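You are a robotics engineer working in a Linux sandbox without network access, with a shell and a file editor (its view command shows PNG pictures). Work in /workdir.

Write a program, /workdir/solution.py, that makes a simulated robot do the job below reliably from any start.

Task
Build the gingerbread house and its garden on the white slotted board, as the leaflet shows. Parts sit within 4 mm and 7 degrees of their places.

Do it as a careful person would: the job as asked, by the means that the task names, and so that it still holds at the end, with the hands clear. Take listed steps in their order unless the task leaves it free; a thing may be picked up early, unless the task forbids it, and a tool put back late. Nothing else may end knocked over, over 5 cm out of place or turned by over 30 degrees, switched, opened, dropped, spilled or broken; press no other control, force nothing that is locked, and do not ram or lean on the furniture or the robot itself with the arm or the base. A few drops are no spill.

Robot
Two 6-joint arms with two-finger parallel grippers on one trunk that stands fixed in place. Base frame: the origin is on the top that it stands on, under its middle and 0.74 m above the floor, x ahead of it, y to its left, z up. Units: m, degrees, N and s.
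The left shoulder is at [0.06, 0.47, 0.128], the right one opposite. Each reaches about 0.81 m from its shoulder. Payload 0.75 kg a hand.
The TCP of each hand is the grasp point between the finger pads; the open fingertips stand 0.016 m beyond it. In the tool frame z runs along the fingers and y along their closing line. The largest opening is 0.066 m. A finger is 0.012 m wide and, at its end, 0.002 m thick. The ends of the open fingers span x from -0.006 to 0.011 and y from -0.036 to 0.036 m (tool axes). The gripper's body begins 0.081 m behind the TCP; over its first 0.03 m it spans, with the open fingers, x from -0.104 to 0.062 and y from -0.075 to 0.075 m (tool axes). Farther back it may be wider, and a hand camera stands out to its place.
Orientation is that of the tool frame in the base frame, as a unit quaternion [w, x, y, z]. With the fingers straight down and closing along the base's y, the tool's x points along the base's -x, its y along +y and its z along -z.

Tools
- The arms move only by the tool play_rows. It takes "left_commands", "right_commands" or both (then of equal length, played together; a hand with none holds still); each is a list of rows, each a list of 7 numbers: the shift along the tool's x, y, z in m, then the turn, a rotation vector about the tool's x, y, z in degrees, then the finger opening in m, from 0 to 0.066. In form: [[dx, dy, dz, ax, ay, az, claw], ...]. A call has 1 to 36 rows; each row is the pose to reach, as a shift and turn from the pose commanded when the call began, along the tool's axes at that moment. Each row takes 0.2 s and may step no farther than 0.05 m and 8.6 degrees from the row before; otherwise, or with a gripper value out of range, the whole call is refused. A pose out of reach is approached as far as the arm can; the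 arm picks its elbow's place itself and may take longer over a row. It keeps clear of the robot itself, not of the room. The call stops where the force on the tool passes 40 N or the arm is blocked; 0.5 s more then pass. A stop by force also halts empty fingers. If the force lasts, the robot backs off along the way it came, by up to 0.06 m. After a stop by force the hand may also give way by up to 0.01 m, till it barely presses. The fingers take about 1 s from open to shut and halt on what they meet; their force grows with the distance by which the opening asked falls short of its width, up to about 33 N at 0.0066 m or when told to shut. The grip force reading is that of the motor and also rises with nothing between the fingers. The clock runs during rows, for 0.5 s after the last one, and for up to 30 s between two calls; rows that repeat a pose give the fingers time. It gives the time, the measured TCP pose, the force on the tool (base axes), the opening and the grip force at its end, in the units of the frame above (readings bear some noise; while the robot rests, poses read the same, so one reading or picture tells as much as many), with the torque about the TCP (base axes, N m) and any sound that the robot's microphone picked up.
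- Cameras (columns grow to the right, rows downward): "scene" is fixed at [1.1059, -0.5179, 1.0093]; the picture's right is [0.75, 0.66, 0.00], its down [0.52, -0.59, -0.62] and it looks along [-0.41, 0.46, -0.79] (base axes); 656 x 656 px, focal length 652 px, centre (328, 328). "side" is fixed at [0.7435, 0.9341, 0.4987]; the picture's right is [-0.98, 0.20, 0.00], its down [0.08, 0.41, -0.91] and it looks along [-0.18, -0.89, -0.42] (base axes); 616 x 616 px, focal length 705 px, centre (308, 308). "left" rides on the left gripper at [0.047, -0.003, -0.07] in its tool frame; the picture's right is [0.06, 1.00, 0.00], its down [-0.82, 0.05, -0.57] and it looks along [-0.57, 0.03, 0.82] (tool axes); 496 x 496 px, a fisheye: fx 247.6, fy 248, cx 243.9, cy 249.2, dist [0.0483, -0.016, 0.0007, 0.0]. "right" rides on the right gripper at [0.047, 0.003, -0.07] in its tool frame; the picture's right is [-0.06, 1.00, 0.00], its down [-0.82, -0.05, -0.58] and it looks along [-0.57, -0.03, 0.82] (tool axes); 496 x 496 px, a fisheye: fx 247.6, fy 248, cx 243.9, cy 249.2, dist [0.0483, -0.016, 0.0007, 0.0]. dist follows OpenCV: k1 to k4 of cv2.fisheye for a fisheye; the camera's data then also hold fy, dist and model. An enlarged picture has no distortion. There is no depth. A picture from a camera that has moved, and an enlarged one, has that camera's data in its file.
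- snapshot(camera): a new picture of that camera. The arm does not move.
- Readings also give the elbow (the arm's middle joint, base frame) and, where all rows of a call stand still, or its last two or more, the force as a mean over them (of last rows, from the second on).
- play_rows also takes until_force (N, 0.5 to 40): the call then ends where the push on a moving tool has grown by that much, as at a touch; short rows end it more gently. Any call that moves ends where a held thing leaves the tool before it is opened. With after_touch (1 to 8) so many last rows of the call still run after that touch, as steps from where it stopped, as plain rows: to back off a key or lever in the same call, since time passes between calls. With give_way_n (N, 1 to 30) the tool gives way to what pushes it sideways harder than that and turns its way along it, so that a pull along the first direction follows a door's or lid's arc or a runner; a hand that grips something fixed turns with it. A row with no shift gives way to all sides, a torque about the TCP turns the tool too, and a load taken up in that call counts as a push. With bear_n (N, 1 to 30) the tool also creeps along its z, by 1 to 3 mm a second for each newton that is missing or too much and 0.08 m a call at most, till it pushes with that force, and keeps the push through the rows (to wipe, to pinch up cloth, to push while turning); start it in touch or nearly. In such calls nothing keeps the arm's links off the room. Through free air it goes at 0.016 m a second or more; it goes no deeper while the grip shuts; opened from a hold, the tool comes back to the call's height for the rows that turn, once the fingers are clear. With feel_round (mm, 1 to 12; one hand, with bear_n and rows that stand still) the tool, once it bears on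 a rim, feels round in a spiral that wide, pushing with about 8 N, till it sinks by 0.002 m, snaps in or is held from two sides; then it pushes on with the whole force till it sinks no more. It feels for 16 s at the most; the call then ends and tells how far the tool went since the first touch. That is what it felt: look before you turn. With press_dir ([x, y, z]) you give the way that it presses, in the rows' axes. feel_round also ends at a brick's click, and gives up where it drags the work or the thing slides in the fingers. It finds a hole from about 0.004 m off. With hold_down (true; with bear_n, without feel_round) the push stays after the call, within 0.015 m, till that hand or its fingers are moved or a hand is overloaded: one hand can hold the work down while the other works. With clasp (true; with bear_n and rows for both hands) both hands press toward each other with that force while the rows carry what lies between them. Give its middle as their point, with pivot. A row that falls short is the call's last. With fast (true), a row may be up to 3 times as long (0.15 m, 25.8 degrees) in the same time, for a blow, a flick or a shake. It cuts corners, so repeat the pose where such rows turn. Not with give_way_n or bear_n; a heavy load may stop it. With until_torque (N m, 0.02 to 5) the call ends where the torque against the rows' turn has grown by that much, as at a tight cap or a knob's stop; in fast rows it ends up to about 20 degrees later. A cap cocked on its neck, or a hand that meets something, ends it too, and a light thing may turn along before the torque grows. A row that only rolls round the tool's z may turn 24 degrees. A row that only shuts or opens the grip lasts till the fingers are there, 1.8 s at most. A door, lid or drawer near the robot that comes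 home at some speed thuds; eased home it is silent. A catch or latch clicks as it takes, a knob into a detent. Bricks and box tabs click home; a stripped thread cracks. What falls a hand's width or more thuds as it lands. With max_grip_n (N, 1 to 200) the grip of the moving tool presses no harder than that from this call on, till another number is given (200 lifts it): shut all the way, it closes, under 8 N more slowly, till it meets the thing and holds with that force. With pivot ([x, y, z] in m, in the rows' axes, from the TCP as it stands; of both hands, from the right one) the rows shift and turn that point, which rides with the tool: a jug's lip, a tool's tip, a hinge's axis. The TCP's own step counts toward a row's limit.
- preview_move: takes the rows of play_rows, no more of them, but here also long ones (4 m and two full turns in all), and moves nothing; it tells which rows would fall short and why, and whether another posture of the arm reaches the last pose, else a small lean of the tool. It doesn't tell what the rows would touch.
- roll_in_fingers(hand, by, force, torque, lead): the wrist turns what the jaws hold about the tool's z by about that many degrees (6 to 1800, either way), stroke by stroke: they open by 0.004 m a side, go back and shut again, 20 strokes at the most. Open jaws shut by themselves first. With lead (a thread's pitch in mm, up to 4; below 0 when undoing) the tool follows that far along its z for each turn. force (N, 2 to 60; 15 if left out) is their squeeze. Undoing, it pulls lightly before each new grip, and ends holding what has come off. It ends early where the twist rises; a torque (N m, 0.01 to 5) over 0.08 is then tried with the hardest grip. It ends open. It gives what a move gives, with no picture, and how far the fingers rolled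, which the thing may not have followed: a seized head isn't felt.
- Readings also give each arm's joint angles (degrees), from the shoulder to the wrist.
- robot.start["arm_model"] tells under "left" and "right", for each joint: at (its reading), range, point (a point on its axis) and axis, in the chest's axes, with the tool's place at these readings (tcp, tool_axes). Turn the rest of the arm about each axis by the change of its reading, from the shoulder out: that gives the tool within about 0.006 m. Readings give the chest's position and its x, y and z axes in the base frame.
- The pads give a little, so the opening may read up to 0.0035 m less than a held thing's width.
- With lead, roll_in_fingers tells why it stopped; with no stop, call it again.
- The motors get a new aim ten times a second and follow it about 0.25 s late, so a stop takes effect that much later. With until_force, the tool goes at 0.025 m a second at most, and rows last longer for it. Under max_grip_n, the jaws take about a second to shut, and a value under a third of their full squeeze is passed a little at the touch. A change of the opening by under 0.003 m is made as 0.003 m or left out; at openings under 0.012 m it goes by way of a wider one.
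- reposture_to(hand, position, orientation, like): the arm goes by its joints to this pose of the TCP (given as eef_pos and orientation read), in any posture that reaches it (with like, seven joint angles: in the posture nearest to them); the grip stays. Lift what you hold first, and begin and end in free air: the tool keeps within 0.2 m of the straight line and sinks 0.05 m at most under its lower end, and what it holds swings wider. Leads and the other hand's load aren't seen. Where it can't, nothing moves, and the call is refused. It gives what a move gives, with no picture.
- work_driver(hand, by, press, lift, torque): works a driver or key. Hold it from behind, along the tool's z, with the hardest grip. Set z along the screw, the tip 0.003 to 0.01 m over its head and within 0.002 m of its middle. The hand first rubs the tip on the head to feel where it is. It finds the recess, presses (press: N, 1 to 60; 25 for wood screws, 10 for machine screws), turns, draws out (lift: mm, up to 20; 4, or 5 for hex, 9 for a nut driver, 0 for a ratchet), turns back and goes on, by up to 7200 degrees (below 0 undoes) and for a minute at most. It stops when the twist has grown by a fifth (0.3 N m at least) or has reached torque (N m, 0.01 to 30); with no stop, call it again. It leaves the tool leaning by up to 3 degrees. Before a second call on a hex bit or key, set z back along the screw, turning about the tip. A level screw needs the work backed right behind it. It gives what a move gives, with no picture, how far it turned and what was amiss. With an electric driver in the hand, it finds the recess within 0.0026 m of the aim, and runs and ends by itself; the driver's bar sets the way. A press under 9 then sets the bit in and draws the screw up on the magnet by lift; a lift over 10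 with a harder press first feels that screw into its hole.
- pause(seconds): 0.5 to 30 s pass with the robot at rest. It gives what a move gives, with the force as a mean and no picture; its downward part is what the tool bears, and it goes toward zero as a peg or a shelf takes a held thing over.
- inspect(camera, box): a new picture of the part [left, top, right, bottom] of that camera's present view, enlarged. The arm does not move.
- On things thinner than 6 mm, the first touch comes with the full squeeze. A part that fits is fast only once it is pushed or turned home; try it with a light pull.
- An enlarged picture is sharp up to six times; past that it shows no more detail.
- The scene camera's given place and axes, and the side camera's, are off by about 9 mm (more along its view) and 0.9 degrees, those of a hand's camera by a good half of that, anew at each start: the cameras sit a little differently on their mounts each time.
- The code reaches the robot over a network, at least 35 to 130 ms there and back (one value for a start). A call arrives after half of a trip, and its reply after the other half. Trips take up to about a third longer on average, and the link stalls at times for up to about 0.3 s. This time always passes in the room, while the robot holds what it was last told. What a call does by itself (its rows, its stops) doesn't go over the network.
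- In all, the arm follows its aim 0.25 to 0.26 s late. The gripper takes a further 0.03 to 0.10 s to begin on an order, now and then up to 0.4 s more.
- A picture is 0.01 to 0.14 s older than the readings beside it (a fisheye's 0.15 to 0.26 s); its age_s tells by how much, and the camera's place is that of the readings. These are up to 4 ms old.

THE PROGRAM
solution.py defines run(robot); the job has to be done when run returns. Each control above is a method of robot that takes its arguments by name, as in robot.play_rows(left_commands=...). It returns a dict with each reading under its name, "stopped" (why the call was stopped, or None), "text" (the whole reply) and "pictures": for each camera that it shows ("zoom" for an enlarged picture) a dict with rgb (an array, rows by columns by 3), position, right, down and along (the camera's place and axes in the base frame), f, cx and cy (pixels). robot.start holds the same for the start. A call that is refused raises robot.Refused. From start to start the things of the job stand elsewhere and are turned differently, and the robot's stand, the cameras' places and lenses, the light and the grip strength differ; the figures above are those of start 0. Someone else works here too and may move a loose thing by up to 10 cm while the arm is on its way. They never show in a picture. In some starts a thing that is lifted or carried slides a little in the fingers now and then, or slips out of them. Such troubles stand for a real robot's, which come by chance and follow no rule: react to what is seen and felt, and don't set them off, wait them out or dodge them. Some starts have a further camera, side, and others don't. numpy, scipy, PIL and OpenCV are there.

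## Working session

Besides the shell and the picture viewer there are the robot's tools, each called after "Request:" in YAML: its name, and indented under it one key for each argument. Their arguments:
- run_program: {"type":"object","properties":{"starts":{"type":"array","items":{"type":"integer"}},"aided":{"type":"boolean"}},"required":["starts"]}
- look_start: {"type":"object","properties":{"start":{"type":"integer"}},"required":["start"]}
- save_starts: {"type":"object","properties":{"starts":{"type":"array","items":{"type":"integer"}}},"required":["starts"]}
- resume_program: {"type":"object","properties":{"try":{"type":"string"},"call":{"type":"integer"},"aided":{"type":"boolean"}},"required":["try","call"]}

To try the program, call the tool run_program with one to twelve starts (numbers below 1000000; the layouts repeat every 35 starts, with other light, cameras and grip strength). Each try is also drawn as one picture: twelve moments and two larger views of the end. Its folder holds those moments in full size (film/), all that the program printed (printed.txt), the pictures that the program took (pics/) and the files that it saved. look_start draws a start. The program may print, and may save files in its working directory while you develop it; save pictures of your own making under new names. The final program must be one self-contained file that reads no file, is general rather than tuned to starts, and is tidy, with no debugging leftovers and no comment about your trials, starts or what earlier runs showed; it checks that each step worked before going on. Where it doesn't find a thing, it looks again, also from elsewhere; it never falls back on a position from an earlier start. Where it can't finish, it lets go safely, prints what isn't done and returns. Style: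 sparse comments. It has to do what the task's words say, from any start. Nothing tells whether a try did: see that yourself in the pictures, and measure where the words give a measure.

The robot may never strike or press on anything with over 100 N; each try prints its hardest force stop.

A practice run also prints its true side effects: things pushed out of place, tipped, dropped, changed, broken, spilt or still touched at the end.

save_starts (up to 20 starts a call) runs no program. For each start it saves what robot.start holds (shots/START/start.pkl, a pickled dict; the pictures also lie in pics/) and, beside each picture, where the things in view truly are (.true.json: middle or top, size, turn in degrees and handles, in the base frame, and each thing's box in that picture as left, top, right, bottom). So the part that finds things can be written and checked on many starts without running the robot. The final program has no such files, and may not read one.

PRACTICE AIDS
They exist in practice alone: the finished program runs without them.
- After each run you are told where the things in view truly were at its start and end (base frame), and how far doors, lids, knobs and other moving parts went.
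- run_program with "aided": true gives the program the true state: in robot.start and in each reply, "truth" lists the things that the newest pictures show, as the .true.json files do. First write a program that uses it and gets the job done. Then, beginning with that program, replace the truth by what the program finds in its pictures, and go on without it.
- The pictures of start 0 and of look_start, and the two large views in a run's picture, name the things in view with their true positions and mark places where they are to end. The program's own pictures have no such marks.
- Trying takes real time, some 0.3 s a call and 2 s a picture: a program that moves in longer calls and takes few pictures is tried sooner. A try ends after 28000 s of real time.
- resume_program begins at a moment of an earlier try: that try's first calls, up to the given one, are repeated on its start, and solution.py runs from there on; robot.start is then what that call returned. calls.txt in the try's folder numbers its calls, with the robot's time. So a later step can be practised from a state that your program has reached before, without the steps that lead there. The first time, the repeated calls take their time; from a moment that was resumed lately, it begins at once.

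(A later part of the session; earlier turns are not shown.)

```bash
cd /workdir && wc -l src/*.py && cat src/e_plan.py
```

```text
   345 src/a_geom.py
   359 src/b_vision.py
   144 src/c_find.py
   268 src/d_arm.py
   184 src/e_plan.py
   350 src/f_world.py
   323 src/g_hands.py
   189 src/h_push.py
   211 src/i_job.py
  2373 total


# ---------------------------------------------------------------- keeping clear

def clearance(shape, poses, others, cap, table=True):
    """The least distance, up to cap, between a shape at each of these poses and the others or the table."""
    least = np.minimum(apply(poses, shape.corners)[..., 2].min(1), cap) if table else np.full(len(poses), float(cap))
    for other in others:
        rel = inv(other.T) @ poses
        near = np.flatnonzero(other.shape.distance(apply(rel, shape.centre[None])[:, 0]) < shape.radius + cap)
        if len(near):
            reach = shape.distance(apply(inv(rel[near]), other.shape.centre[None])[:, 0])
            near = near[reach < other.shape.radius + cap]
        if len(near):
            least[near] = np.min([least[near], other.shape.distance(apply(rel[near], shape.cloud)).min(1),
                                  shape.distance(apply(inv(rel[near]), other.shape.cloud)).min(1)], 0)
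    return least


def room(arm, q, others, opening, cap, load=None, table=True):
    """The clearance of the arm and its load at each posture, beyond what its coarser parts need anyway."""
    upper, fore, tool = arm.poses(q)
    items = [(f, tool @ shift(y=s * opening / 2), 0) for f, s in zip(FINGERS, (1, -1))]
    items += [(shape, tool, 3) for shape in PALM] + [(LINKS[0], upper, 10), (LINKS[1], fore, 10)]
    items += [(load.shape, tool @ load.rel, 0)] if load else []
    return np.min([clearance(shape, poses, others, cap + need, table) - need for shape, poses, need in items], 0)


def raised(arm, q, height):
    """The posture with the tool that much higher, drawn towards the shoulder as far as need be."""
    T = arm.poses(q)[2]
    inward = unit((arm.base[:3, 3] - T[:3, 3]) * [1, 1, 0])
    options = arm.joints(np.array([shift(*(inward * d + UP * height)) @ T for d in (0, 25, 50, 80, 120)]))
    options[:, 5] = np.clip(q[5] + wrap(options[:, 5] - q[5]), LOWEST[5] + .01, HIGHEST[5] - .01)
    cost = np.minimum(strain(options), 99) + np.arange(5) * .7
    return options[cost.argmin()] if cost.min() < 99 else q - [0, height / 500, 0, 0, 0, 0]


def route(arm, goal, others, opening):
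    """Postures that lead to the goal well clear of everything."""
    def backed(q):
        p = arm.joints(arm.poses(q)[2] @ shift(z=-35))
        return p if np.isfinite(strain(p)) and abs(p[5] - q[5]) < 1 else q

    def ways():
        for first, last in (([arm.q], [goal]), ([arm.q, backed(arm.q)], [backed(goal), goal])):
            yield first + last
            ends = first[-1], last[0]
            heights = [arm.poses(q)[2][2, 3] for q in ends]
            for top in (0, 35, 70, 110, 160, 220):
                a, b = (raised(arm, q, max(heights) + top - z) for q, z in zip(ends, heights))
                yield first + [a, b] + last
            yield first + [a, np.r_[a[0], b[1:]], b] + last
            yield first + [a, np.r_[b[0], a[1:]], b] + last

    best = (-np.inf, None)
    for way in ways():
        q = np.vstack([arm.q, arm.timed(way, 14.)])
        free = room(arm, q, others, opening, 22, arm.held)
        gone = np.r_[0, np.cumsum(norm(np.diff(arm.poses(q)[2][:, :3, 3], axis=0), axis=1))]
        need = np.minimum(20, np.minimum(free[0] - 2 + .2 * gone, free[-1] - 2 + .2 * (gone[-1] - gone)))
        if np.all(free > np.minimum(need - 1, 1)):
            best = max(best, ((free - need).min(), way), key=lambda b: b[0])
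        if best[0] >= 0:
            break
    log('  route', len(best[1] or ()), best[0], level=2)  #D
    if best[1] is None:
        raise Interrupted('no free way')
    return best[1]


# ---------------------------------------------------------------- grasps

def pinch(point, frame, tilt):
    """The tool with its pads at a point: it closes along the frame's y and leans about that axis."""
    return shift(*point) @ frame @ turn(1, rad(tilt)) @ DOWN @ shift(*-PAD)


def symmetries(kind):
    return turn(2, rad(np.arange(0, 360, 15 if kind in LOLLIPOPS else 180)))


@functools.lru_cache(None)
def grasps(kind):
    """The ways to hold a thing: the tool's poses in its frame, the widths gripped and the costs."""
    shape, rows, one, across = SHAPES[kind], [], np.eye(4), turn(2, rad(90))
    if kind in LOLLIPOPS:
        for t, a, b, depth in itertools.product(range(10, 121, 10), (0, -22, 22, -42, 42, -62, 62), (0, 180), (2, -2, -5)):
            tool = pinch((0, 0, STICK), one, t) @ about(PAD, turn(2, rad(a + b))) @ shift(z=depth)
            # The stick must not hide behind the ball from the hand's camera.
            shown = np.degrees(np.arccos(-tool[2, :3] @ SIGHT))
            cost = (t / 60) ** 2 + (a / 25) ** 2 + (max(42 - shown, 0) / 10) ** 2 + (max(shown - 75, 0) / 40) ** 2
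            if shown > 28 and (t > 50 or depth == 2 and abs(a) < 50):
                rows.append((tool, 2 * BALL, cost + (2 - depth) ** 2 / 2.5))
    elif kind == 'roof':
        rows = [(pinch((0, 0, 15), turn(2, rad(a)), t), 22, (t / 35) ** 2)
                for a in range(0, 180, 15) for t in range(-50, 51, 10)]
    elif kind == 'chimney':
        rows = [(pinch((0, 0, z), F, t), 23, (t / 60) ** 2 + abs(z - 21) / 6)
                for F in (one, across) for z in (18, 21, 24) for t in range(-150, 151, 10)]
        rows += [(pinch((0, 0, 16.5), turn(0, rad(a)), t), 33, 10) for a in (90, -90) for t in range(0, 180, 10)]
    elif kind == 'door':
        rows = [(pinch((0, y, z), across, t), 28, (t / 45) ** 2 + abs(y) / 3 + abs(z - 38) / 12)
                for y in (-1.5, 0, 1.5) for z in (32, 38, 42) for t in range(-60, 61, 6)]
    else:
        ring = np.array([(x, 0, z) for x, z in arc(1, 0, 0, 345)])
        liked = min(shape.high[2] - 14, 50)
        for x, z in itertools.product(range(-42, 43, 6), np.arange(shape.high[2] - 6, 22, -5)):
            cover = np.mean(shape.distance(np.vstack([ring * r + (x, 0, z) for r in (2, 4, 6)])) < 0)
            rows += [(pinch((x, 0, z), one, t), 8, (t / 35) ** 2 + (x / 16) ** 2 + ((z - liked) / 20) ** 2 + 8 * (1 - cover))
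                     for t in range(-50, 51, 10) if cover > .7]
    return [np.array(column) for column in zip(*rows)]


def astray(part, T):
    """How far a part's middle is from where it would be at this pose, and by what angle it is turned from it."""
    if part.shape.ball:
        return norm(apply(part.T, part.shape.ball[0]) - apply(T, part.shape.ball[0])), np.arccos(part.T[:3, 2] @ T[:3, 2] * .9999) / 2
    trace = np.trace(inv(T) @ part.T @ symmetries(part.kind), axis1=1, axis2=2).max()
    return norm(part.centre - apply(T, part.shape.centre)), np.arccos(min(trace / 2 - 1, 1))


def gape(width):
    return np.minimum(np.maximum(width + 12, 26), 66)


EXTREMES = np.array(box(5, 14, (15,)) + box((-14, 26), 75, (-73,)) + box((-104, 66), 10, (-90,)) + box(30, 30, (-215,)))


class Stance:
    """The cost of having the hand on a part with each grasp at each of some poses; clearance is checked on demand."""

    def __init__(self, arm, kind, poses, others, lift=40, wanted=True):
        self.arm, self.others, self.lift = arm, others, lift
        self.tools, self.widths, _ = grasps(kind)
        self.poses = (poses[:, None] @ symmetries(kind)).reshape(-1, 4, 4)
        self.cost = np.full((len(self.tools), len(self.poses)), np.inf)
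        lowest = functools.reduce(np.minimum, (self.tools @ np.r_[p, 1] @ self.poses[:, 2].T for p in EXTREMES))
        pairs = np.argwhere((lowest > 1.5) & np.reshape(wanted, (-1, 1)))
        for chunk in np.array_split(pairs, len(pairs) // 3000 + 1):
            q = self.postures(*chunk.T)
            self.cost[tuple(chunk.T)] = strain(q).max(1) + 20 * (np.ptp(q[..., 5], axis=1) > 3)
        self.unchecked, self.bias = np.isfinite(self.cost), 0.

    def postures(self, rows, columns):
        T = self.poses[columns] @ self.tools[rows]
        return self.arm.joints(np.stack([T, T @ shift(z=-18), T @ shift(z=-45), shift(z=self.lift) @ T], 1))

    def check(self, rows, columns):
        """Adds the cost of narrowness to these entries and tells if the first had it already. The rest grow dearer."""
        fresh = self.unchecked[rows, columns]
        for width in np.unique(self.widths[rows[fresh]]):
            i = fresh & (self.widths[rows] == width)
            q = self.postures(rows[i], columns[i])[:, :3]
            free = room(self.arm, q.reshape(-1, 6), self.others, gape(width), 9).reshape(-1, 3).min(1)
            self.cost[rows[i], columns[i]] += np.where(free < 1, np.inf, ((9 - free) / 3.5) ** 2) - self.bias
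        self.unchecked[rows, columns] = False
        self.cost += .12 * self.unchecked
        self.bias += .12
        return not fresh[0]

    def by_grasp(self):
        for _ in range(16):
            self.check(np.arange(len(self.cost)), self.cost.argmin(1))
        return np.where(self.unchecked, np.inf, self.cost).min(1)

    def by_pose(self, costs, count):
        """For each of the given poses, the least cost of taking the part there."""
        for _ in range(12):
            total = (self.cost.T + costs).reshape(count, -1)
            self.check(*np.divmod(total.argmin(1) + np.arange(count) * total.shape[1], len(costs))[::-1])
        return (np.where(self.unchecked, np.inf, self.cost).T + costs).reshape(count, -1).min(1)


def choose(costs, *stances):
    """The grasp that suits all these stances best: its cost, its index, and the pose chosen in each."""
    for _ in range(150):
        total = costs + sum(s.cost.min(1) for s in stances)
        rows = np.argsort(total)[:min(24, np.isfinite(total).sum())]
        if not len(rows):
            break
        if all([s.check(rows, s.cost[rows].argmin(1)) for s in stances]):
            return (total[rows[0]], rows[0], *[s.cost[rows[0]].argmin() for s in stances])
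    return (np.inf,) + (0,) * (1 + len(stances))
```

```bash
cd /workdir && cat src/g_hands.py
```

```text
# ---------------------------------------------------------------- picking and placing

# How far a part sinks into its place from the first touch.
SUNK = {'roof': 6, 'ridge': 26, 'chimney': 13, 'pointed tree': 70}


class Hands(World):
    """Picks things up and fits them."""

    def plan(self, arm, part, goals, extra=0., care=1.):
        """The best way to one of these goals: its cost, the tool's pose on the part, the width gripped, and the goal."""
        tools, widths, costs = grasps(part.kind)
        turns, here = symmetries(part.kind), Stance(arm, part.kind, part.T[None], self.things)
        there = Stance(arm, part.kind, goals, self.others(part), SUNK.get(part.kind, 14) + 25, np.isfinite(here.cost.min(1)))
        there.cost += np.repeat(np.broadcast_to(extra, len(goals)), len(turns))
        cost, g, i, j = choose(care * costs + self.whim(len(costs)), here, there)
        return cost, turns[i] @ tools[g], widths[g], there.poses[j] @ inv(turns[i])

    def resting_places(self, arm, part):
        """Poses in which the part would lie still on the table, clear of everything and of the ways of the bases."""
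        others = self.others(part) + self.lanes
        grid = np.array([(x, y * arm.side, 10) for x in range(230, 601, 10) for y in range(0, 521, 10)], float)
        free = np.min([b.distance(grid) for b in others], 0)
        merit = np.minimum(free, 65) - .4 * np.maximum(np.abs(norm((grid - arm.base[:3, 3])[:, :2], axis=1) - 390) - 120, 0)
        merit -= .02 * norm(grid - part.centre, axis=1)
        if part.kind in LOLLIPOPS:
            attitudes = [turn(1, rad(80.3))]
        else:
            attitudes = rests(part.kind)[:3 if part.kind == 'chimney' else 1]
        poses = []
        for _ in range(4):
            spot = grid[merit.argmax()]
            merit[norm(grid - spot, axis=1) < 60] = -np.inf
            for R, yaw in itertools.product(attitudes, range(0, 360, 30)):
                T = at(*spot[:2], 0, yaw) @ R @ shift(*-part.shape.centre)
                poses.append(shift(z=-apply(T, part.shape.corners)[:, 2].min()) @ T)
        poses = np.array(poses)
        return poses[clearance(part.shape, poses, others, 20, table=False) > 16]

    def detour(self, arm, part, goals=None):
        """Plans to put the part down where it can be taken anew, and adds the cost of going on to the goals from there."""
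        others, costs, best = self.others(part), grasps(part.kind)[2], (np.inf,)
        stations = [(self.table, self.resting_places(arm, part), .3, 0)] if part.kind not in TAB else []
        if goals is not None:
            onward = costs + Stance(arm, part.kind, goals, others).by_grasp()
            stations += [(rack, np.array(self.seats(rack, part.kind)), 1, 3) for rack in self.named(*RACK_SEATS)]
        for base, seats, care, toll in stations:
            if len(seats):
                again = Stance(arm, part.kind, base.T @ seats, others, wanted=costs < 6)
                rest = 25 + again.by_pose(costs, len(seats))
                if goals is not None:
                    rest = np.minimum(rest, again.by_pose(onward, len(seats)))
                best = min(best, (*self.plan(arm, part, base.T @ seats, rest + toll, care), base), key=lambda b: b[0])
        return best

    def set_aside(self, arm, part, plan):
        log('ASIDE', part.kind, plan[0], *plan[1:] and (plan[4].kind, apply(plan[3], part.shape.centre), 'tilt', np.degrees(np.arccos(-plan[1][2, 2])), apply(plan[1], PAD)))  #D
        if plan[0] == np.inf:
            raise Interrupted('the %s cannot be set aside' % part.kind)
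        _, tool, width, pose, base = plan
        self.pick(arm, part, tool, width)
        (self.lay if base is self.table else self.fit_in)(arm, base, (inv(base.T) @ pose)[None])

    def fetch(self, arm, part, base, seats):
        """Takes the part so that it can go to one of these seats on the base, after putting it down elsewhere if need be."""
        for toll in (1, 4, 9, np.inf):
            if arm.held is part:
                return
            cost, tool, width, _ = self.plan(arm, part, base.T @ seats)
            detour = self.detour(arm, part, base.T @ seats) if cost > 6 + toll else (np.inf,)
            log('FETCH', part.kind, cost, detour[0], apply(tool, PAD), 'tilt', np.degrees(np.arccos(-tool[2, 2])))  #D
            if detour[0] + toll < cost:
                self.set_aside(arm, part, detour)
            elif cost < np.inf:
                return self.pick(arm, part, tool, width)
            else:
                break
        raise Interrupted('the %s cannot be brought to its place' % part.kind)

    def destination(self, arm, base, seats):
        """The seat, with the part turned one way or another, that suits best as the part sits in the hand."""
        part = arm.held
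        seats = (seats[:, None] @ symmetries(part.kind)).reshape(-1, 4, 4)
        T = base.T @ seats @ inv(part.rel)
        q = arm.joints(np.stack([T, T @ shift(z=-18), T @ shift(z=-45), shift(z=SUNK.get(part.kind, 14) + 25) @ T], 1))
        cost = strain(q, rad(3)).max(1) + 20 * (np.ptp(q[..., 5], axis=1) > 3) + .4 * norm(q[:, 0] - arm.q, axis=1)
        best = np.argsort(cost)[:min(30, np.isfinite(cost).sum())]
        if len(best):
            free = room(arm, q[best, :3].reshape(-1, 6), self.others(part), gape(arm.width), 9).reshape(-1, 3).min(1)
            cost = cost[best] + np.where(free < -2.5, np.inf, ((9 - free) / 3.5) ** 2)
            if cost.min() < np.inf:
                return seats[best[cost.argmin()]]
        raise Awkward('the %s sits badly in the hand' % part.kind)

    def pick(self, arm, part, tool, width):
        back = max(0, tool[:3, 2] @ tool[:3, 3] - (part.shape.corners @ tool[:3, 2]).min()) + 30
        back = next(b for b in (back, .7 * back, 25) if b == 25 or np.isfinite(strain(arm.joints(part.T @ tool @ shift(z=-b - 20)))))
        self.travel(arm, arm.joints(part.T @ tool @ shift(z=-back - 20)), gape(width))
        arm.move(part.T @ tool @ shift(z=-back))
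        self.loosen(part)
        expected, fit = part.T, self.observe([self.glance(arm)], part)
        if not fit.sound or fit.share(part) < max(.55 * bool(part.shape.ball) - .08 * self.setbacks, .3):
            raise Missing(part)
        far, turned = apart(expected @ tool, part.T @ tool)
        if (far > 12 or turned > rad(12)) and room(arm, arm.joints(part.T @ tool)[None], self.things, gape(width), 3)[0] < 0:
            raise Interrupted('the %s has moved' % part.kind)
        arm.move(part.T @ tool @ shift(z=-14), part.T @ tool)
        arm.grip(0)
        log('  gripped', arm.width, arm.reply[arm.name + '_grasp_force'], tw(inv(part.T @ tool) @ arm.tool.T))  #D
        if not .8 * width - 2.5 < arm.width < width + 4:
            arm.grip(gape(width))
            arm.move(arm.tool.T @ shift(z=-back))
            raise Missing(part)
        error = to_twist(shift(*-PAD) @ inv(arm.tool.T) @ part.T @ tool @ shift(*PAD))
        part.parent, part.rel = arm.tool, about(PAD, from_twist(error * [1, 0, 1, 0, 1, 0])) @ inv(tool)
        arm.held, part.cov = part, np.zeros((6, 6))
        arm.carry(shift(z=36) @ part.T)

    def measure(self, arm):
        """Finds how the held part sits in the hand."""
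        part = arm.held
        part.doubt(*(1.5, .2, 1.5, 3, 5, 3) if part.shape.ball else (2, .2, 2.5, .7, 3, .7), frame=arm.tool.T @ shift(*PAD))
        fit = self.observe([self.glance(arm), self.zoom(part.centre, 170)], part)
        if not fit.sound:
            raise Interrupted('the pictures do not show what is expected')
        if part.kind == 'chimney':
            self.tell_sides(part, fit.views)
        return fit

    def display(self, arm):
        """Lifts and turns the held part so that the fixed camera sees it well."""
        part, choices = arm.held, [(0, raised(arm, arm.q, 70))]
        poses = [shift(z=z) @ about(part.centre, turn(2, rad(a))) @ arm.tool.T for z in (70, 110) for a in range(-90, 91, 30)]
        for q in arm.joints(np.array(poses)):
            if np.isfinite(strain(q)) and room(arm, q[None], self.others(part), arm.width, 12, part)[0] > 10:
                arm.tool.T = arm.poses(q)[2]
                facing = abs(part.T[:3, 1] @ unit(self.scene.T[:3, 3] - part.centre)) if part.kind in TAB else 1
                shown = len(self.whole.edges(part, self.things + arm.fingers + arm.palm, .5))
                choices.append((shown * (min(facing, .4) + .2) / (4 + strain(q) + norm(q - arm.q)), q))
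        arm.locate(arm.q)
        self.travel(arm, max(choices, key=lambda c: c[0])[1])

    def hover(self, arm, pose, exact=True):
        """Brings the held part to a pose and measures how it sits in the hand; tells if that is as expected."""
        def approach():
            above = arm.joints(shift(z=22) @ pose() @ inv(part.rel))
            if apart(part.T, pose())[0] > 45 or apart(part.T, pose())[1] > rad(25):
                self.travel(arm, above if np.isfinite(strain(above)) else raised(arm, arm.joints(pose() @ inv(part.rel)), 22))
            arm.carry(pose())

        def as_expected():
            far, turned = apart(expected, part.rel)
            return far < 7 and turned < rad(9) or far < 12 and not exact

        part, expected = arm.held, arm.held.rel
        approach()
        fit = self.measure(arm)
        confirmed = fit.seen(part, views=fit.views[1:]) > 40 and fit.share(part, views=fit.views[1:]) > .4
        if fit.share(part) > .3 and (confirmed or apart(expected, part.rel)[0] < 3.5 or not exact):
            return as_expected()
        log('  display', apart(expected, part.rel)[0], fit.seen(part, views=fit.views[1:]), fit.share(part, views=fit.views[1:]))  #D
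        part.rel = expected
        self.display(arm)
        if self.measure(arm).share(part) < .3:
            raise Awkward('the %s is not to be made out in the hand' % part.kind)
        if not as_expected():
            return False
        approach()
        return self.observe([self.glance(arm)]).sound

    def release(self, arm, parent, seat=None):
        """Lets go, backs off, and looks how the part has come to rest."""
        part = arm.held
        arm.relax()
        part.attach(parent)
        arm.held = None
        arm.grip(gape(arm.width))
        arm.move(arm.tool.T @ shift(z=-18), arm.tool.T @ shift(z=-45))
        if seat is None:
            part.doubt(2, 2, 2, 2, 2, 2)
        else:
            part.rel, part.cov = seat, spread(.5, .5, 1.5, 0, 0, 0)
            self.loosen(part)
        fit = self.observe([self.glance(arm), self.zoom(part.centre, 200)], part)
        if fit.sound and fit.seen(part) > 20 and fit.share(part) < .25:
            raise Missing(part)

    def lay(self, arm, base, seats):
        """Sets the held part down on the table or on top of a base."""
        def pose(height):
            return shift(z=height) @ base.T @ seat

        part = arm.held
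        for _ in range(3):
            seat = self.destination(arm, base, seats)
            if self.hover(arm, lambda: pose(14), exact=False):
                break
        else:
            raise Awkward('the %s does not stay still in the hand' % part.kind)
        arm.carry(pose(3), pace=5)
        arm.carry(pose(-2), pace=3, touching=True)
        self.release(arm, None)
        self.lodge(part)

    def slot_in(self, arm, base, seat, attempt):
        """Lowers one corner of the tab, slides it across until it drops into the slot, then brings the rest in."""
        part, half, depth = arm.held, TAB[arm.held.kind], base.shape.high[2] - seat[2, 3]
        lean, wide = min(rad(9), 3.5 / half), min(attempt, 2)

        def pose(inset, aside, height, k=1.):
            corner = shift(end * (half - inset), side * aside, depth + height)
            return base.T @ seat @ corner @ turn(1, end * lean * k) @ shift(-end * half)

        def corner():
            return apply(inv(base.T @ seat) @ part.T, (end * half, 0, 0)) - (end * half, 0, depth)

        ways, outward = [], np.sign(((base.T @ seat)[:3, 3] - arm.base[:3, 3]) @ (base.T @ seat)[:3, :3])
        for end, side in itertools.product((1, -1), repeat=2):
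            q = arm.joints(np.array([pose(3, 10, 14), pose(3, 5, -5), pose(3, -5, -5)]) @ inv(part.rel))
            free = room(arm, q[:1], self.others(part), arm.width, 8, part)[0]
            cost = strain(q).max() + ((8 - free) / 3) ** 2 - .2 * end * outward[0] + .1 * side * outward[1]
            ways.append((cost, end, side))
        ways = [way for way in sorted(ways) if way[0] <= min(ways)[0] + 4]
        _, end, side = ways[attempt % len(ways)]
        if not self.hover(arm, lambda: pose(3, 10, 14)):
            return False
        arm.carry(pose(3 + wide, 2.5 + wide, 7), pose(3 + wide, 2.5 + wide, 2.5), pace=5)
        log('  above', corner(), end, side)  #D
        sweep = [pose(3 + wide, 2.5 + wide, -4), pose(3 + wide, -4 - wide, -5)] + [pose(3, 5 + wide, -7)] * (attempt > 0)
        arm.carry(*sweep, pose(3, 0, -7.5), pose(-3, 0, -10), pace=1.6, touching=True)
        log('  swept', corner(), arm.reply[arm.name + '_wrist_force'])  #D
        aside = corner()[1] * side
        if -6.5 < corner()[2] < -2.7:
            arm.carry(pose(-4.5, aside, -8, .35), pose(2, aside, -9.5, .2), pose(-2, aside, -11, .15), pace=2, touching=True)
            log('  rocked', corner(), arm.reply[arm.name + '_wrist_force'])  #D
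        if corner()[2] < -5:
            arm.carry(pose(-2, aside, -depth, 0), pose(0, aside, -depth - 7, 0), pace=4, touching=True)
            log('  pressed', corner(), arm.reply[arm.name + '_wrist_force'])  #D
            if corner()[2] < 3.5 - depth:
                return True
        arm.relax()
        arm.carry(shift(z=12 - corner()[2]) @ part.T)
        return False

    def sink_in(self, arm, base, seat, attempt):
        """Lowers the part straight into a place whose chamfers guide it, trying a little aside if it catches."""
        part = arm.held
        sunk = SUNK.get(part.kind, BOARD_TOP - FLOOR) if base.kind == 'board' else 17

        def pose(height, x=0., y=0.):
            return base.T @ seat @ shift(x, y, height)

        def place():
            return (inv(base.T @ seat) @ part.T)[:3, 3]

        def press():
            home = 5 if part.shape.radius < 40 else 3
            while True:
                x, y, z = place()
                depth = z - 15 if z > 13 else -4
                arm.carry(pose(depth, x / 2, y / 2), pace=5, touching=True)
                log('  pressed', depth, place(), arm.reply[arm.name + '_wrist_force'])  #D
                if max(depth + 8, 2) < place()[2] < sunk - 6:
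                    circle = [pose(depth - 2, 3 * np.cos(a), 3 * np.sin(a)) for a in np.arange(0, 9, .9)]
                    arm.carry(*circle, pose(depth - 2), pace=3, touching=True)
                    log('  wiggled', place(), arm.reply[arm.name + '_wrist_force'])  #D
                if z <= 13 or place()[2] > depth + 8:
                    return place()[2] < home

        if not self.hover(arm, lambda: pose(sunk + (20 if part.shape.ball else 12))):
            return False
        for tap, aside in enumerate((0, .9, 1.3), 3 * attempt):
            aim = aside * np.array([np.cos(2.4 * tap), np.sin(2.4 * tap)])
            for _ in range(3):
                arm.carry(pose(sunk + 8, *aim), pose(sunk + 3, *aim), pace=4)
                log('  above', aim, place(), tw(inv(base.T @ seat) @ part.T)[3:])  #D
                if norm(place()[:2] - aim) < 1.2:
                    break
            arm.carry(pose(sunk - 6, *aim), pace=2.5, touching=True)
            log('  touched', place(), arm.reply[arm.name + '_wrist_force'])  #D
            if place()[2] < sunk - 3.5:
                if press():
                    return True
                break
        arm.relax()
        arm.carry(shift(z=sunk + 10 - place()[2]) @ part.T)
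        return False

    def roof_on(self, arm, base, seat, attempt):
        """Lays the roof on the gables a little too high, and slides it down to their lugs."""
        part, uphill, along = arm.held, np.sign(seat[2, 1]), 0.

        def pose(up, height):
            return base.T @ seat @ shift(along, uphill * up, height)

        if not self.hover(arm, lambda: pose(5, 20)):
            return False
        for _ in range(3):
            arm.carry(pose(3.5, 9), pose(3.5, 4), pace=5)
            log('  above', tw(inv(base.T @ seat) @ part.T), uphill)  #D
            arm.carry(pose(3.5, -1.5), pose(-1.5, -2), pace=2, touching=True)
            log('  laid', tw(inv(base.T @ seat) @ part.T), arm.reply[arm.name + '_wrist_force'])  #D
            off = (inv(base.T @ seat) @ part.T)[:3, 3]
            if abs(off[0]) < 1.3 + .2 * attempt and norm(off) < 4.5:
                return True
            along -= .6 * off[0]
            arm.carry(part.T @ shift(0, uphill * 3, 6), pace=5)
        return False

    def fit_in(self, arm, base, seats):
        """Puts the held part into one of these seats and lets go."""
        part = arm.held
        slotted = part.kind in TAB and (part.kind not in SUNK or base.kind != 'board')
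        way = self.slot_in if slotted else self.roof_on if part.kind == 'roof' else self.sink_in
        for attempt in range(6):
            seat = self.destination(arm, base, seats)
            if way(arm, base, seat, attempt):
                self.release(arm, base, None if part.kind == 'roof' else seat)
                log('RESULT', part.kind, tw(inv(seat) @ part.rel), attempt)  #D
                return
        raise Awkward('the %s does not go in' % part.kind)
```

```bash
cd /workdir && cat src/f_world.py
```

```text
# ---------------------------------------------------------------- the table and what is on it

class World:
    """Keeps track of all things, and moves the arms among them."""

    def __init__(self, robot):
        self.robot, self.things, self.lost, self.table = robot, [], [], Body('table', np.eye(4))
        self.rng, self.setbacks, self.lanes = np.random.default_rng(0), 0, []
        self.arms = {name: Arm(robot, name) for name in ('right', 'left')}
        self.scene = Body('camera', camera_pose(robot.start['pictures']['scene']))
        self.scene.doubt(6, 6, 9, .7, .7, .7)
        self.whole = View(robot.start['pictures']['scene'], self.scene)

    def named(self, *kinds):
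        return [b for b in self.things if b.kind in kinds]

    def others(self, *bodies):
        return [b for b in self.things if b not in bodies]

    def whim(self, count):
        """Random costs that lead to other plans after a setback."""
        return self.rng.random(count) * min(self.setbacks, 3)

    def shade(self):
        return [b for arm in self.arms.values() for b in arm.fingers + arm.palm[1:] + arm.links]

    def overview(self):
        picture = self.robot.snapshot(camera='scene')['pictures']['scene']
        return View(picture, self.scene, [body.frozen() for body in self.shade()])

    def glance(self, arm):
        return arm.view(self.shade())

    def zoom(self, point, size):
        side = self.whole.size.min()
        half = np.clip(size * self.whole.f[0] / norm(point - self.scene.T[:3, 3]), side / 6, side - 2) / 2
        u = np.clip(self.whole.project(point), half + 1, self.whole.size - half - 1)
        corners = [int(v) for v in (*(u - int(half)), *(u + int(half)))]
        picture = self.robot.inspect(camera='scene', box=corners)['pictures']['zoom']
        return View(picture, self.scene, [body.frozen() for body in self.shade()])

    def riders(self, body):
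        return [b for b in self.things if body in b.line()]

    def track(self, fit):
        """Follows the bases that the fixed camera shows a little away from their places; tells if there were any."""
        views, moved = [v for v in fit.views if v.camera is self.scene], False
        for base in self.named(*BASES) if views else ():
            group = self.riders(base)
            share = fit.share(*group, views=views)
            if fit.seen(*group, views=views) > 80 and share < .56:
                trial = Fit(views, group, {base: spread(18, 18, 0, 0, 0, 4)}, self.things).search().refine()
                log('  track', base.kind, share, trial.share(*group), tw(inv(trial.start[0]) @ base.T))  #D
                if trial.share(*group) > max(share + .15, .5):
                    base.cov, moved = trial.covariance(base) + spread(1, 1, 0, 0, 0, .3), True
                else:
                    trial.undo()
        return moved

    def observe(self, views, *subjects, again=False):
        """Fits the arms, the bases and the subjects to these pictures, searching more widely for what fits badly."""
        arms = [a for a in self.arms.values() if any(v.camera is a.camera for v in views) or a.held in subjects]
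        tools = {a.tool: a.uncertainty() for a in arms}
        steady = {body: body.cov + spread(.3, .3, 0, 0, 0, .06) for body in self.named(*BASES)}
        own = {body: steady.get(body, body.cov + spread(.2, .2, .2, .2, .2, .2)) for body in subjects}
        if any(v.camera is self.scene for v in views):
            steady[self.scene] = self.scene.cov + spread(.2, .2, .2, .005, .005, .005)
        shown = [b for b in self.things if b.kind != 'leaflet' and (b in subjects or b.parent not in tools)]
        fixed = [b for b in shown if not set(b.line()) & set(subjects)]

        @functools.lru_cache(None)
        def fitted(wider, looser):
            free = {**steady, **{b: cov * wider for b, cov in tools.items()}, **{b: cov * looser for b, cov in own.items()}}
            fit = Fit(views, shown, free, self.things)
            fit.search([b for b in free if b not in subjects], fixed)
            for body in subjects:
                fit.search([body], self.riders(body))
                if body.shape.ball:
                    fit.aim(body, .25 * looser ** .3)
            fit.refine().undo()
            return fit

        def widen(merit, enough, toll):
            tried = {}
            for factor in (1, 5, 20):
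                tried[factor] = merit(factor) - toll * len(tried)
                if merit(factor) > enough:
                    break
            return max(tried, key=tried.get)

        def ground(fit):
            return fit.agreement(*fixed if fit.seen(*fixed) > 60 else shown)

        if not again and self.track(fitted(1, 1)):
            return self.observe(views, *subjects, again=True)
        wider = widen(lambda k: ground(fitted(k, 1)), .55, .05) if tools else 1
        looser = widen(lambda k: min([fitted(wider, k).agreement(*self.riders(b)) for b in subjects] + [1]), .52, .12)
        fit = fitted(wider, looser)
        fit.set(fit.x)
        fit.sound = min(fit.share(*shown), ground(fit)) > .42
        log('  observe', ''.join('h' if v.camera is not self.scene else 's' for v in views), 'share %.2f' % fit.share(*fit.shown), int(fit.seen(*shown)), *['ground', ground(fit), 'wider', wider, looser, fitted.cache_info().currsize] * (fitted.cache_info().currsize > 1),  #D
            *['| %s %.2f/%d %s' % (b.kind, fit.agreement(b), fit.seen(b), tw(inv(r) @ b.rel)) for b, r in zip(fit.free, fit.start) if b in subjects or apart(r, b.rel)[0] > 2],  #D
            'rec', record(self, views, fit))  #D
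        if not fit.sound:
            fit.undo()
            return fit
        for body, rel in zip(fit.free, fit.start):
            if body in subjects and fit.share(*self.riders(body)) < .3:
                body.rel = rel
            else:
                body.cov = fit.covariance(body)
        for arm in arms:
            arm.error_cov *= wider
            arm.learn(arm.tool.cov)
        return fit

    def tell_sides(self, chimney, views):
        """Turns the chimney's model by a quarter if its notch shows on the other sides."""
        support = []
        for _ in range(2):
            fit = Fit(views, [chimney], {chimney: spread(1, 1, 1, 2, 2, 2)}, self.things, spacing=1.5).refine()
            fit.undo()
            support.append(fit.count([chimney])[2])
            chimney.rel = chimney.rel @ turn(2, np.pi / 2)
        chimney.rel = chimney.rel @ turn(2, np.pi / 2 if support[1] > support[0] else np.pi)
        log('  sides', support)  #D

    def travel(self, arm, goal, opening=None):
        """Brings the arm to a posture by a free way."""
        opening = arm.opening if opening is None else opening
        way = route(arm, goal, self.others(arm.held), arm.width if arm.held else max(opening, arm.width))
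        arm.follow(arm.timed(way, 26. if arm.held else 34.), opening)
        if not arm.in_step and room(arm, arm.q[None], self.others(arm.held), arm.width, 20, arm.held)[0] > 12:
            arm.resync()

    def disengage(self, arm):
        """Draws the hand straight out of a tight spot, upward if it holds something."""
        heights = (0, 25, 50, 85)
        poses = np.array([shift(z=h) @ arm.tool.T if arm.held else arm.tool.T @ shift(z=-.6 * h) for h in heights])
        q = arm.joints(poses)
        free = np.where(np.isfinite(strain(q, rad(4))), room(arm, q, self.others(arm.held), arm.width, 6, arm.held), -9)
        if free.argmax():
            arm.relax()
            arm.move(poses[free.argmax()])

    def withdraw(self, arm):
        rest = rad([35 * arm.side, -12, 100, 0, 85, 0])
        if np.abs(arm.q - rest).max() > rad(5):
            self.travel(arm, rest)

    def peer(self, arm, point, earlier=(), distance=300):
        """A picture of this point from the hand, from another side than the earlier pictures."""
        tool = np.array([turn(2, a) @ turn(1, t) @ DOWN for a in rad(np.arange(0, 360, 20)) for t in rad([-35, -20, -5, 10, 25])] * 2)
        camera = tool @ arm.camera.rel
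        sight = camera[:, :3, :3] @ [0, -.4, .917]
        eye = point - sight * np.repeat([distance, 1.25 * distance], len(tool) // 2)[:, None]
        tool[:, :3, 3] = eye - camera[:, :3, 3]
        q = arm.joints(tool)
        cost = strain(q) + .3 * norm(q - arm.q, axis=1) + 3 * (1 + sight[:, 2])
        for view in earlier:
            cost += 8 * np.maximum(unit(eye - point) @ unit(view.camera.T[:3, 3] - point) - .7, 0)
        for i in np.argsort(cost)[:np.isfinite(cost).sum()]:
            if room(arm, q[i:i + 1], self.others(arm.held), 66, 40, arm.held)[0] > 35:
                self.travel(arm, q[i], None if arm.held else 66)
                view = self.glance(arm)
                return [view.freeze()] if self.observe([view]).sound else []
        return []

    def nearest(self, point):
        return min(self.arms.values(), key=lambda arm: norm(arm.base[:2, 3] - point[:2]))

    def locate(self, base, group, views):
        """Looks all over the table for a base and what stands on it, and tells whether it was found."""
        known, best = self.others(*group), (.45, base.T)
        for T, _ in propose(base.kind, views, known, 3):
            for a in (0, np.pi)[:1 + (base.kind == 'board')]:
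                base.T = T @ turn(2, a)
                fit = Fit(views, group, {base: spread(6, 6, 8, 1, 1, 2)}, known + group).search().refine()
                best = max(best, (fit.share(*group), shift(*base.T[:2, 3]) @ turn(2, yaw_of(base.T))), key=lambda b: b[0])
        base.T = best[1]
        base.doubt(8, 8, 0, 0, 0, 2)
        log('base', base.kind, best[0], tw(base.T))  #D
        return best[0] > .45

    def find_base(self, kind, views):
        base = Body(kind, np.eye(4))
        group = [base] + [Body(k, S, base) for k, S in RACK_SEATS.get(kind, ()) if k in TAB]
        if not self.named(kind) and self.locate(base, group, views):
            self.things += group

    def seats(self, base, kind):
        """The free places on a base that take this kind."""
        places = [S for k, S in RACK_SEATS.get(base.kind, STEPS) if k == kind or base.kind != 'board' and {k, kind} <= {*LOLLIPOPS}]
        return [S for S in places if all(apart(base.T @ S, b.T)[0] > 9 for b in self.things if b.parent is base)]

    def lodge(self, part):
        """Rests the part on the table if it lies about that low, or lets it ride on a base if that alone bears it."""
        part.attach(None)
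        lowest = apply(part.T, part.shape.corners)[:, 2].min()
        for base in self.named(*BASES):
            if np.all(np.abs(apply(inv(base.T), part.centre)[:2]) < base.shape.high[:2] - 5) and lowest > 2.8:
                part.attach(base)
        if part.shape.ball:
            lowest = apply(part.T, part.shape.ball[0])[2] - BALL
        if part.parent is None and lowest < 4:
            part.T = shift(z=-lowest) @ part.T

    def loosen(self, part):
        """Allows for how a part at rest may lean in its slot or have stirred."""
        if part.kind in TAB and part.T[2, 2] > .9:
            part.doubt(.7, .6, .4, 4, .7, .7, frame=part.T @ shift(z=5))
        else:
            middle = part.shape.ball[0] if part.shape.ball else part.shape.centre
            part.doubt(2, 2, .7, 3, 3, 4, frame=shift(*apply(part.T, middle)))

    def find(self, kind, views):
        def judged(T, known):
            part = Body(kind, T)
            self.loosen(part)
            if known:
                Fit(views, [part], {part: part.cov}, self.things + [part]).search().refine()
            for _ in range(2 - known):
                fit = Fit(views, [part], {part: spread(2, 2, 2, 4, 4, 4)}, self.things + [part]).refine()
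            part.cov = fit.covariance(part)
            quality, aloft = colour_match(part, views, self.things), gaps(part.shape, part.T[None], self.things)[0]
            log('   ', kind, fit.share(part), quality, fit.seen(part), part.centre, np.degrees(np.arccos(part.T[2, 2] * .99999)), aloft, level=2)  #D
            doubts = .1 * max(aloft - 4, 0) + .3 * (sum(fit.seen(part, views=[v]) > 5 for v in views) < 2)
            return fit.count([part])[1] / (fit.seen(part) + 15) + min(quality, .5) - doubts, part

        homes = [base.T @ S for base in self.named(*BASES) for S in self.seats(base, kind)]
        merit, part = max([judged(T, True) for T in homes + [b.T for b in self.lost if b.kind == kind]], key=lambda m: m[0])
        if merit < 1.1:
            merit, part = max([(merit, part)] + [judged(T, False) for T, _ in propose(kind, views, self.things)], key=lambda m: m[0])
        log('find', kind, merit, tw(part.T), np.degrees(np.arccos(part.T[2, 2] * .99999)))  #D
        if merit > .75:
            found = min([b for b in self.lost if b.kind == kind], key=lambda b: norm(b.centre - part.centre))
            found.T, found.cov = part.T, part.cov
            self.regain(found)

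    def seek(self, point, parts, tries):
        """Looks for these lost parts near a point, from more and more sides."""
        arm, views = self.nearest(point), []
        for k in range(tries):
            kinds = [b.kind for b in parts if b in self.lost]
            if not kinds:
                break
            aside = 110 * (k > 1) * np.array([np.cos(2.4 * k), np.sin(2.4 * k), 0])
            views += self.peer(arm, point * [1, 1, 0] + aside, views)
            if k:
                near = views + [self.zoom(point, 430)]
                for kind in kinds:
                    self.find(kind, near)
                log('  seek', point, [b.kind for b in self.lost], 'rec', record(self, near))  #D
        if views:
            self.withdraw(arm)

    def hunt(self, parts):
        """Seeks lost parts where they were last, where the fixed camera shows their colour, and round each base."""
        parts, visited = list(parts), []

        def visit(point, wanted):
            if all(norm((point - p)[:2]) > 60 for p in visited):
                visited.append(point)
                self.seek(point, wanted, 2)

        for part in parts:
            if part in self.lost:
                visit(part.centre, [b for b in parts if norm(b.centre - part.centre) < 250])
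        for part in parts:
            for T, quality in propose(part.kind, [self.overview()], self.things) if part in self.lost else ():
                log('  glimpse', part.kind, quality, apply(T, part.shape.centre))  #D
                if part in self.lost and quality > .15:
                    visit(apply(T, part.shape.centre), [part])
        for part in parts:
            self.seek(part.centre, [part], 5)
        for base in self.named(*BASES):
            visit(base.centre, parts)

    def lose(self, part):
        if part in self.things:
            part.attach(None)
            self.things.remove(part)
            self.lost.append(part)

    def regain(self, part):
        self.lost.remove(part)
        self.things.append(part)
        self.lodge(part)

    def audit(self, closer=()):
        """Looks the table over, and takes what is not in its place as lost."""
        views = [self.overview()]
        fit = self.observe(views)
        for base in self.named(*BASES):
            if fit.share(*self.riders(base)) < .55:
                base.doubt(20, 20, 0, 0, 0, 4)
                if self.observe(views, base).share(*self.riders(base)) < .5:
                    self.locate(base, self.riders(base), views)
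        views += [*closer] + [self.zoom(b.centre + 15 * UP, 2.7 * b.shape.radius) for b in self.named(*BASES)]
        fit = self.observe(views)
        for part in fit.shown:
            held = any(arm.held is part for arm in self.arms.values())
            if part.kind not in BASES and not held and fit.seen(part) > 15 and fit.agreement(part) < .35:
                rel = part.rel
                self.loosen(part)
                share = self.observe(views, part).share(part)
                log('  audit', part.kind, fit.agreement(part), fit.seen(part), share, colour_match(part, views, self.others(part)))  #D
                if share < .5 or apart(rel, part.rel)[0] > 6:
                    part.rel = rel
                    if fit.share(part) < .35 and colour_match(part, views, self.others(part)) < .15:
                        self.lose(part)

    def survey(self):
        """Clears the view, and finds the board, the racks, the leaflet and the loose parts."""
        for arm in self.arms.values():
            arm.resync()
            arm.follow(arm.timed([arm.q, np.r_[rad(35 * arm.side), arm.q[1:]]], 34.))
            self.withdraw(arm)
            for waist in (0, 20, 50, None):
                if arm.calibrate():
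                    break
                if waist is None:
                    raise Failed('the fingertips are not to be seen')
                self.travel(arm, np.r_[rad(waist * arm.side), arm.q[1:]])
        views, given = [self.overview()], self.scene.T
        for kind in BASES[::-1]:
            self.find_base(kind, views)
        self.observe(views)
        self.find_base('leaflet', views)
        for kind, arm in itertools.product(BASES, self.arms.values()):
            if not self.named(kind):
                self.find_base(kind, [self.overview()] + self.peer(arm, np.array([500, 200 * arm.side, 0]), distance=400))
                self.withdraw(arm)
        if len(self.named(*BASES)) < 3:
            raise Failed('the board or a rack is not to be found')
        views += [self.zoom(b.centre + 15 * UP, 2.5 * b.shape.radius) for b in self.named(*BASES)]
        self.scene.doubt(2, 2, 2, .1, .1, .1)
        for body in self.named(*BASES):
            body.doubt(2, 2, 0, 0, 0, .5)
        self.observe(views)
        # The pictures leave a shift and turn of everything over the table open; the camera's given pose settles it.
        weights = 1 / np.r_[5, 5, 8, rad([.5, .5, .5])]
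        x, y, yaw = -np.linalg.lstsq(adjoint(inv(given))[:, [0, 1, 5]] * weights[:, None], to_twist(inv(given) @ self.scene.T) * weights, rcond=None)[0]
        for body in self.named(*BASES, 'leaflet') + [self.scene]:
            body.T = shift(x, y) @ turn(2, yaw) @ body.T
        self.lost = [Body(kind, self.named('house rack')[0].T @ shift(30)) for kind in ('roof', 'roof', 'chimney')]
        self.lost += [Body(kind, self.named('garden rack')[0].T) for kind in LOLLIPOPS]
        self.hunt(self.lost)
```

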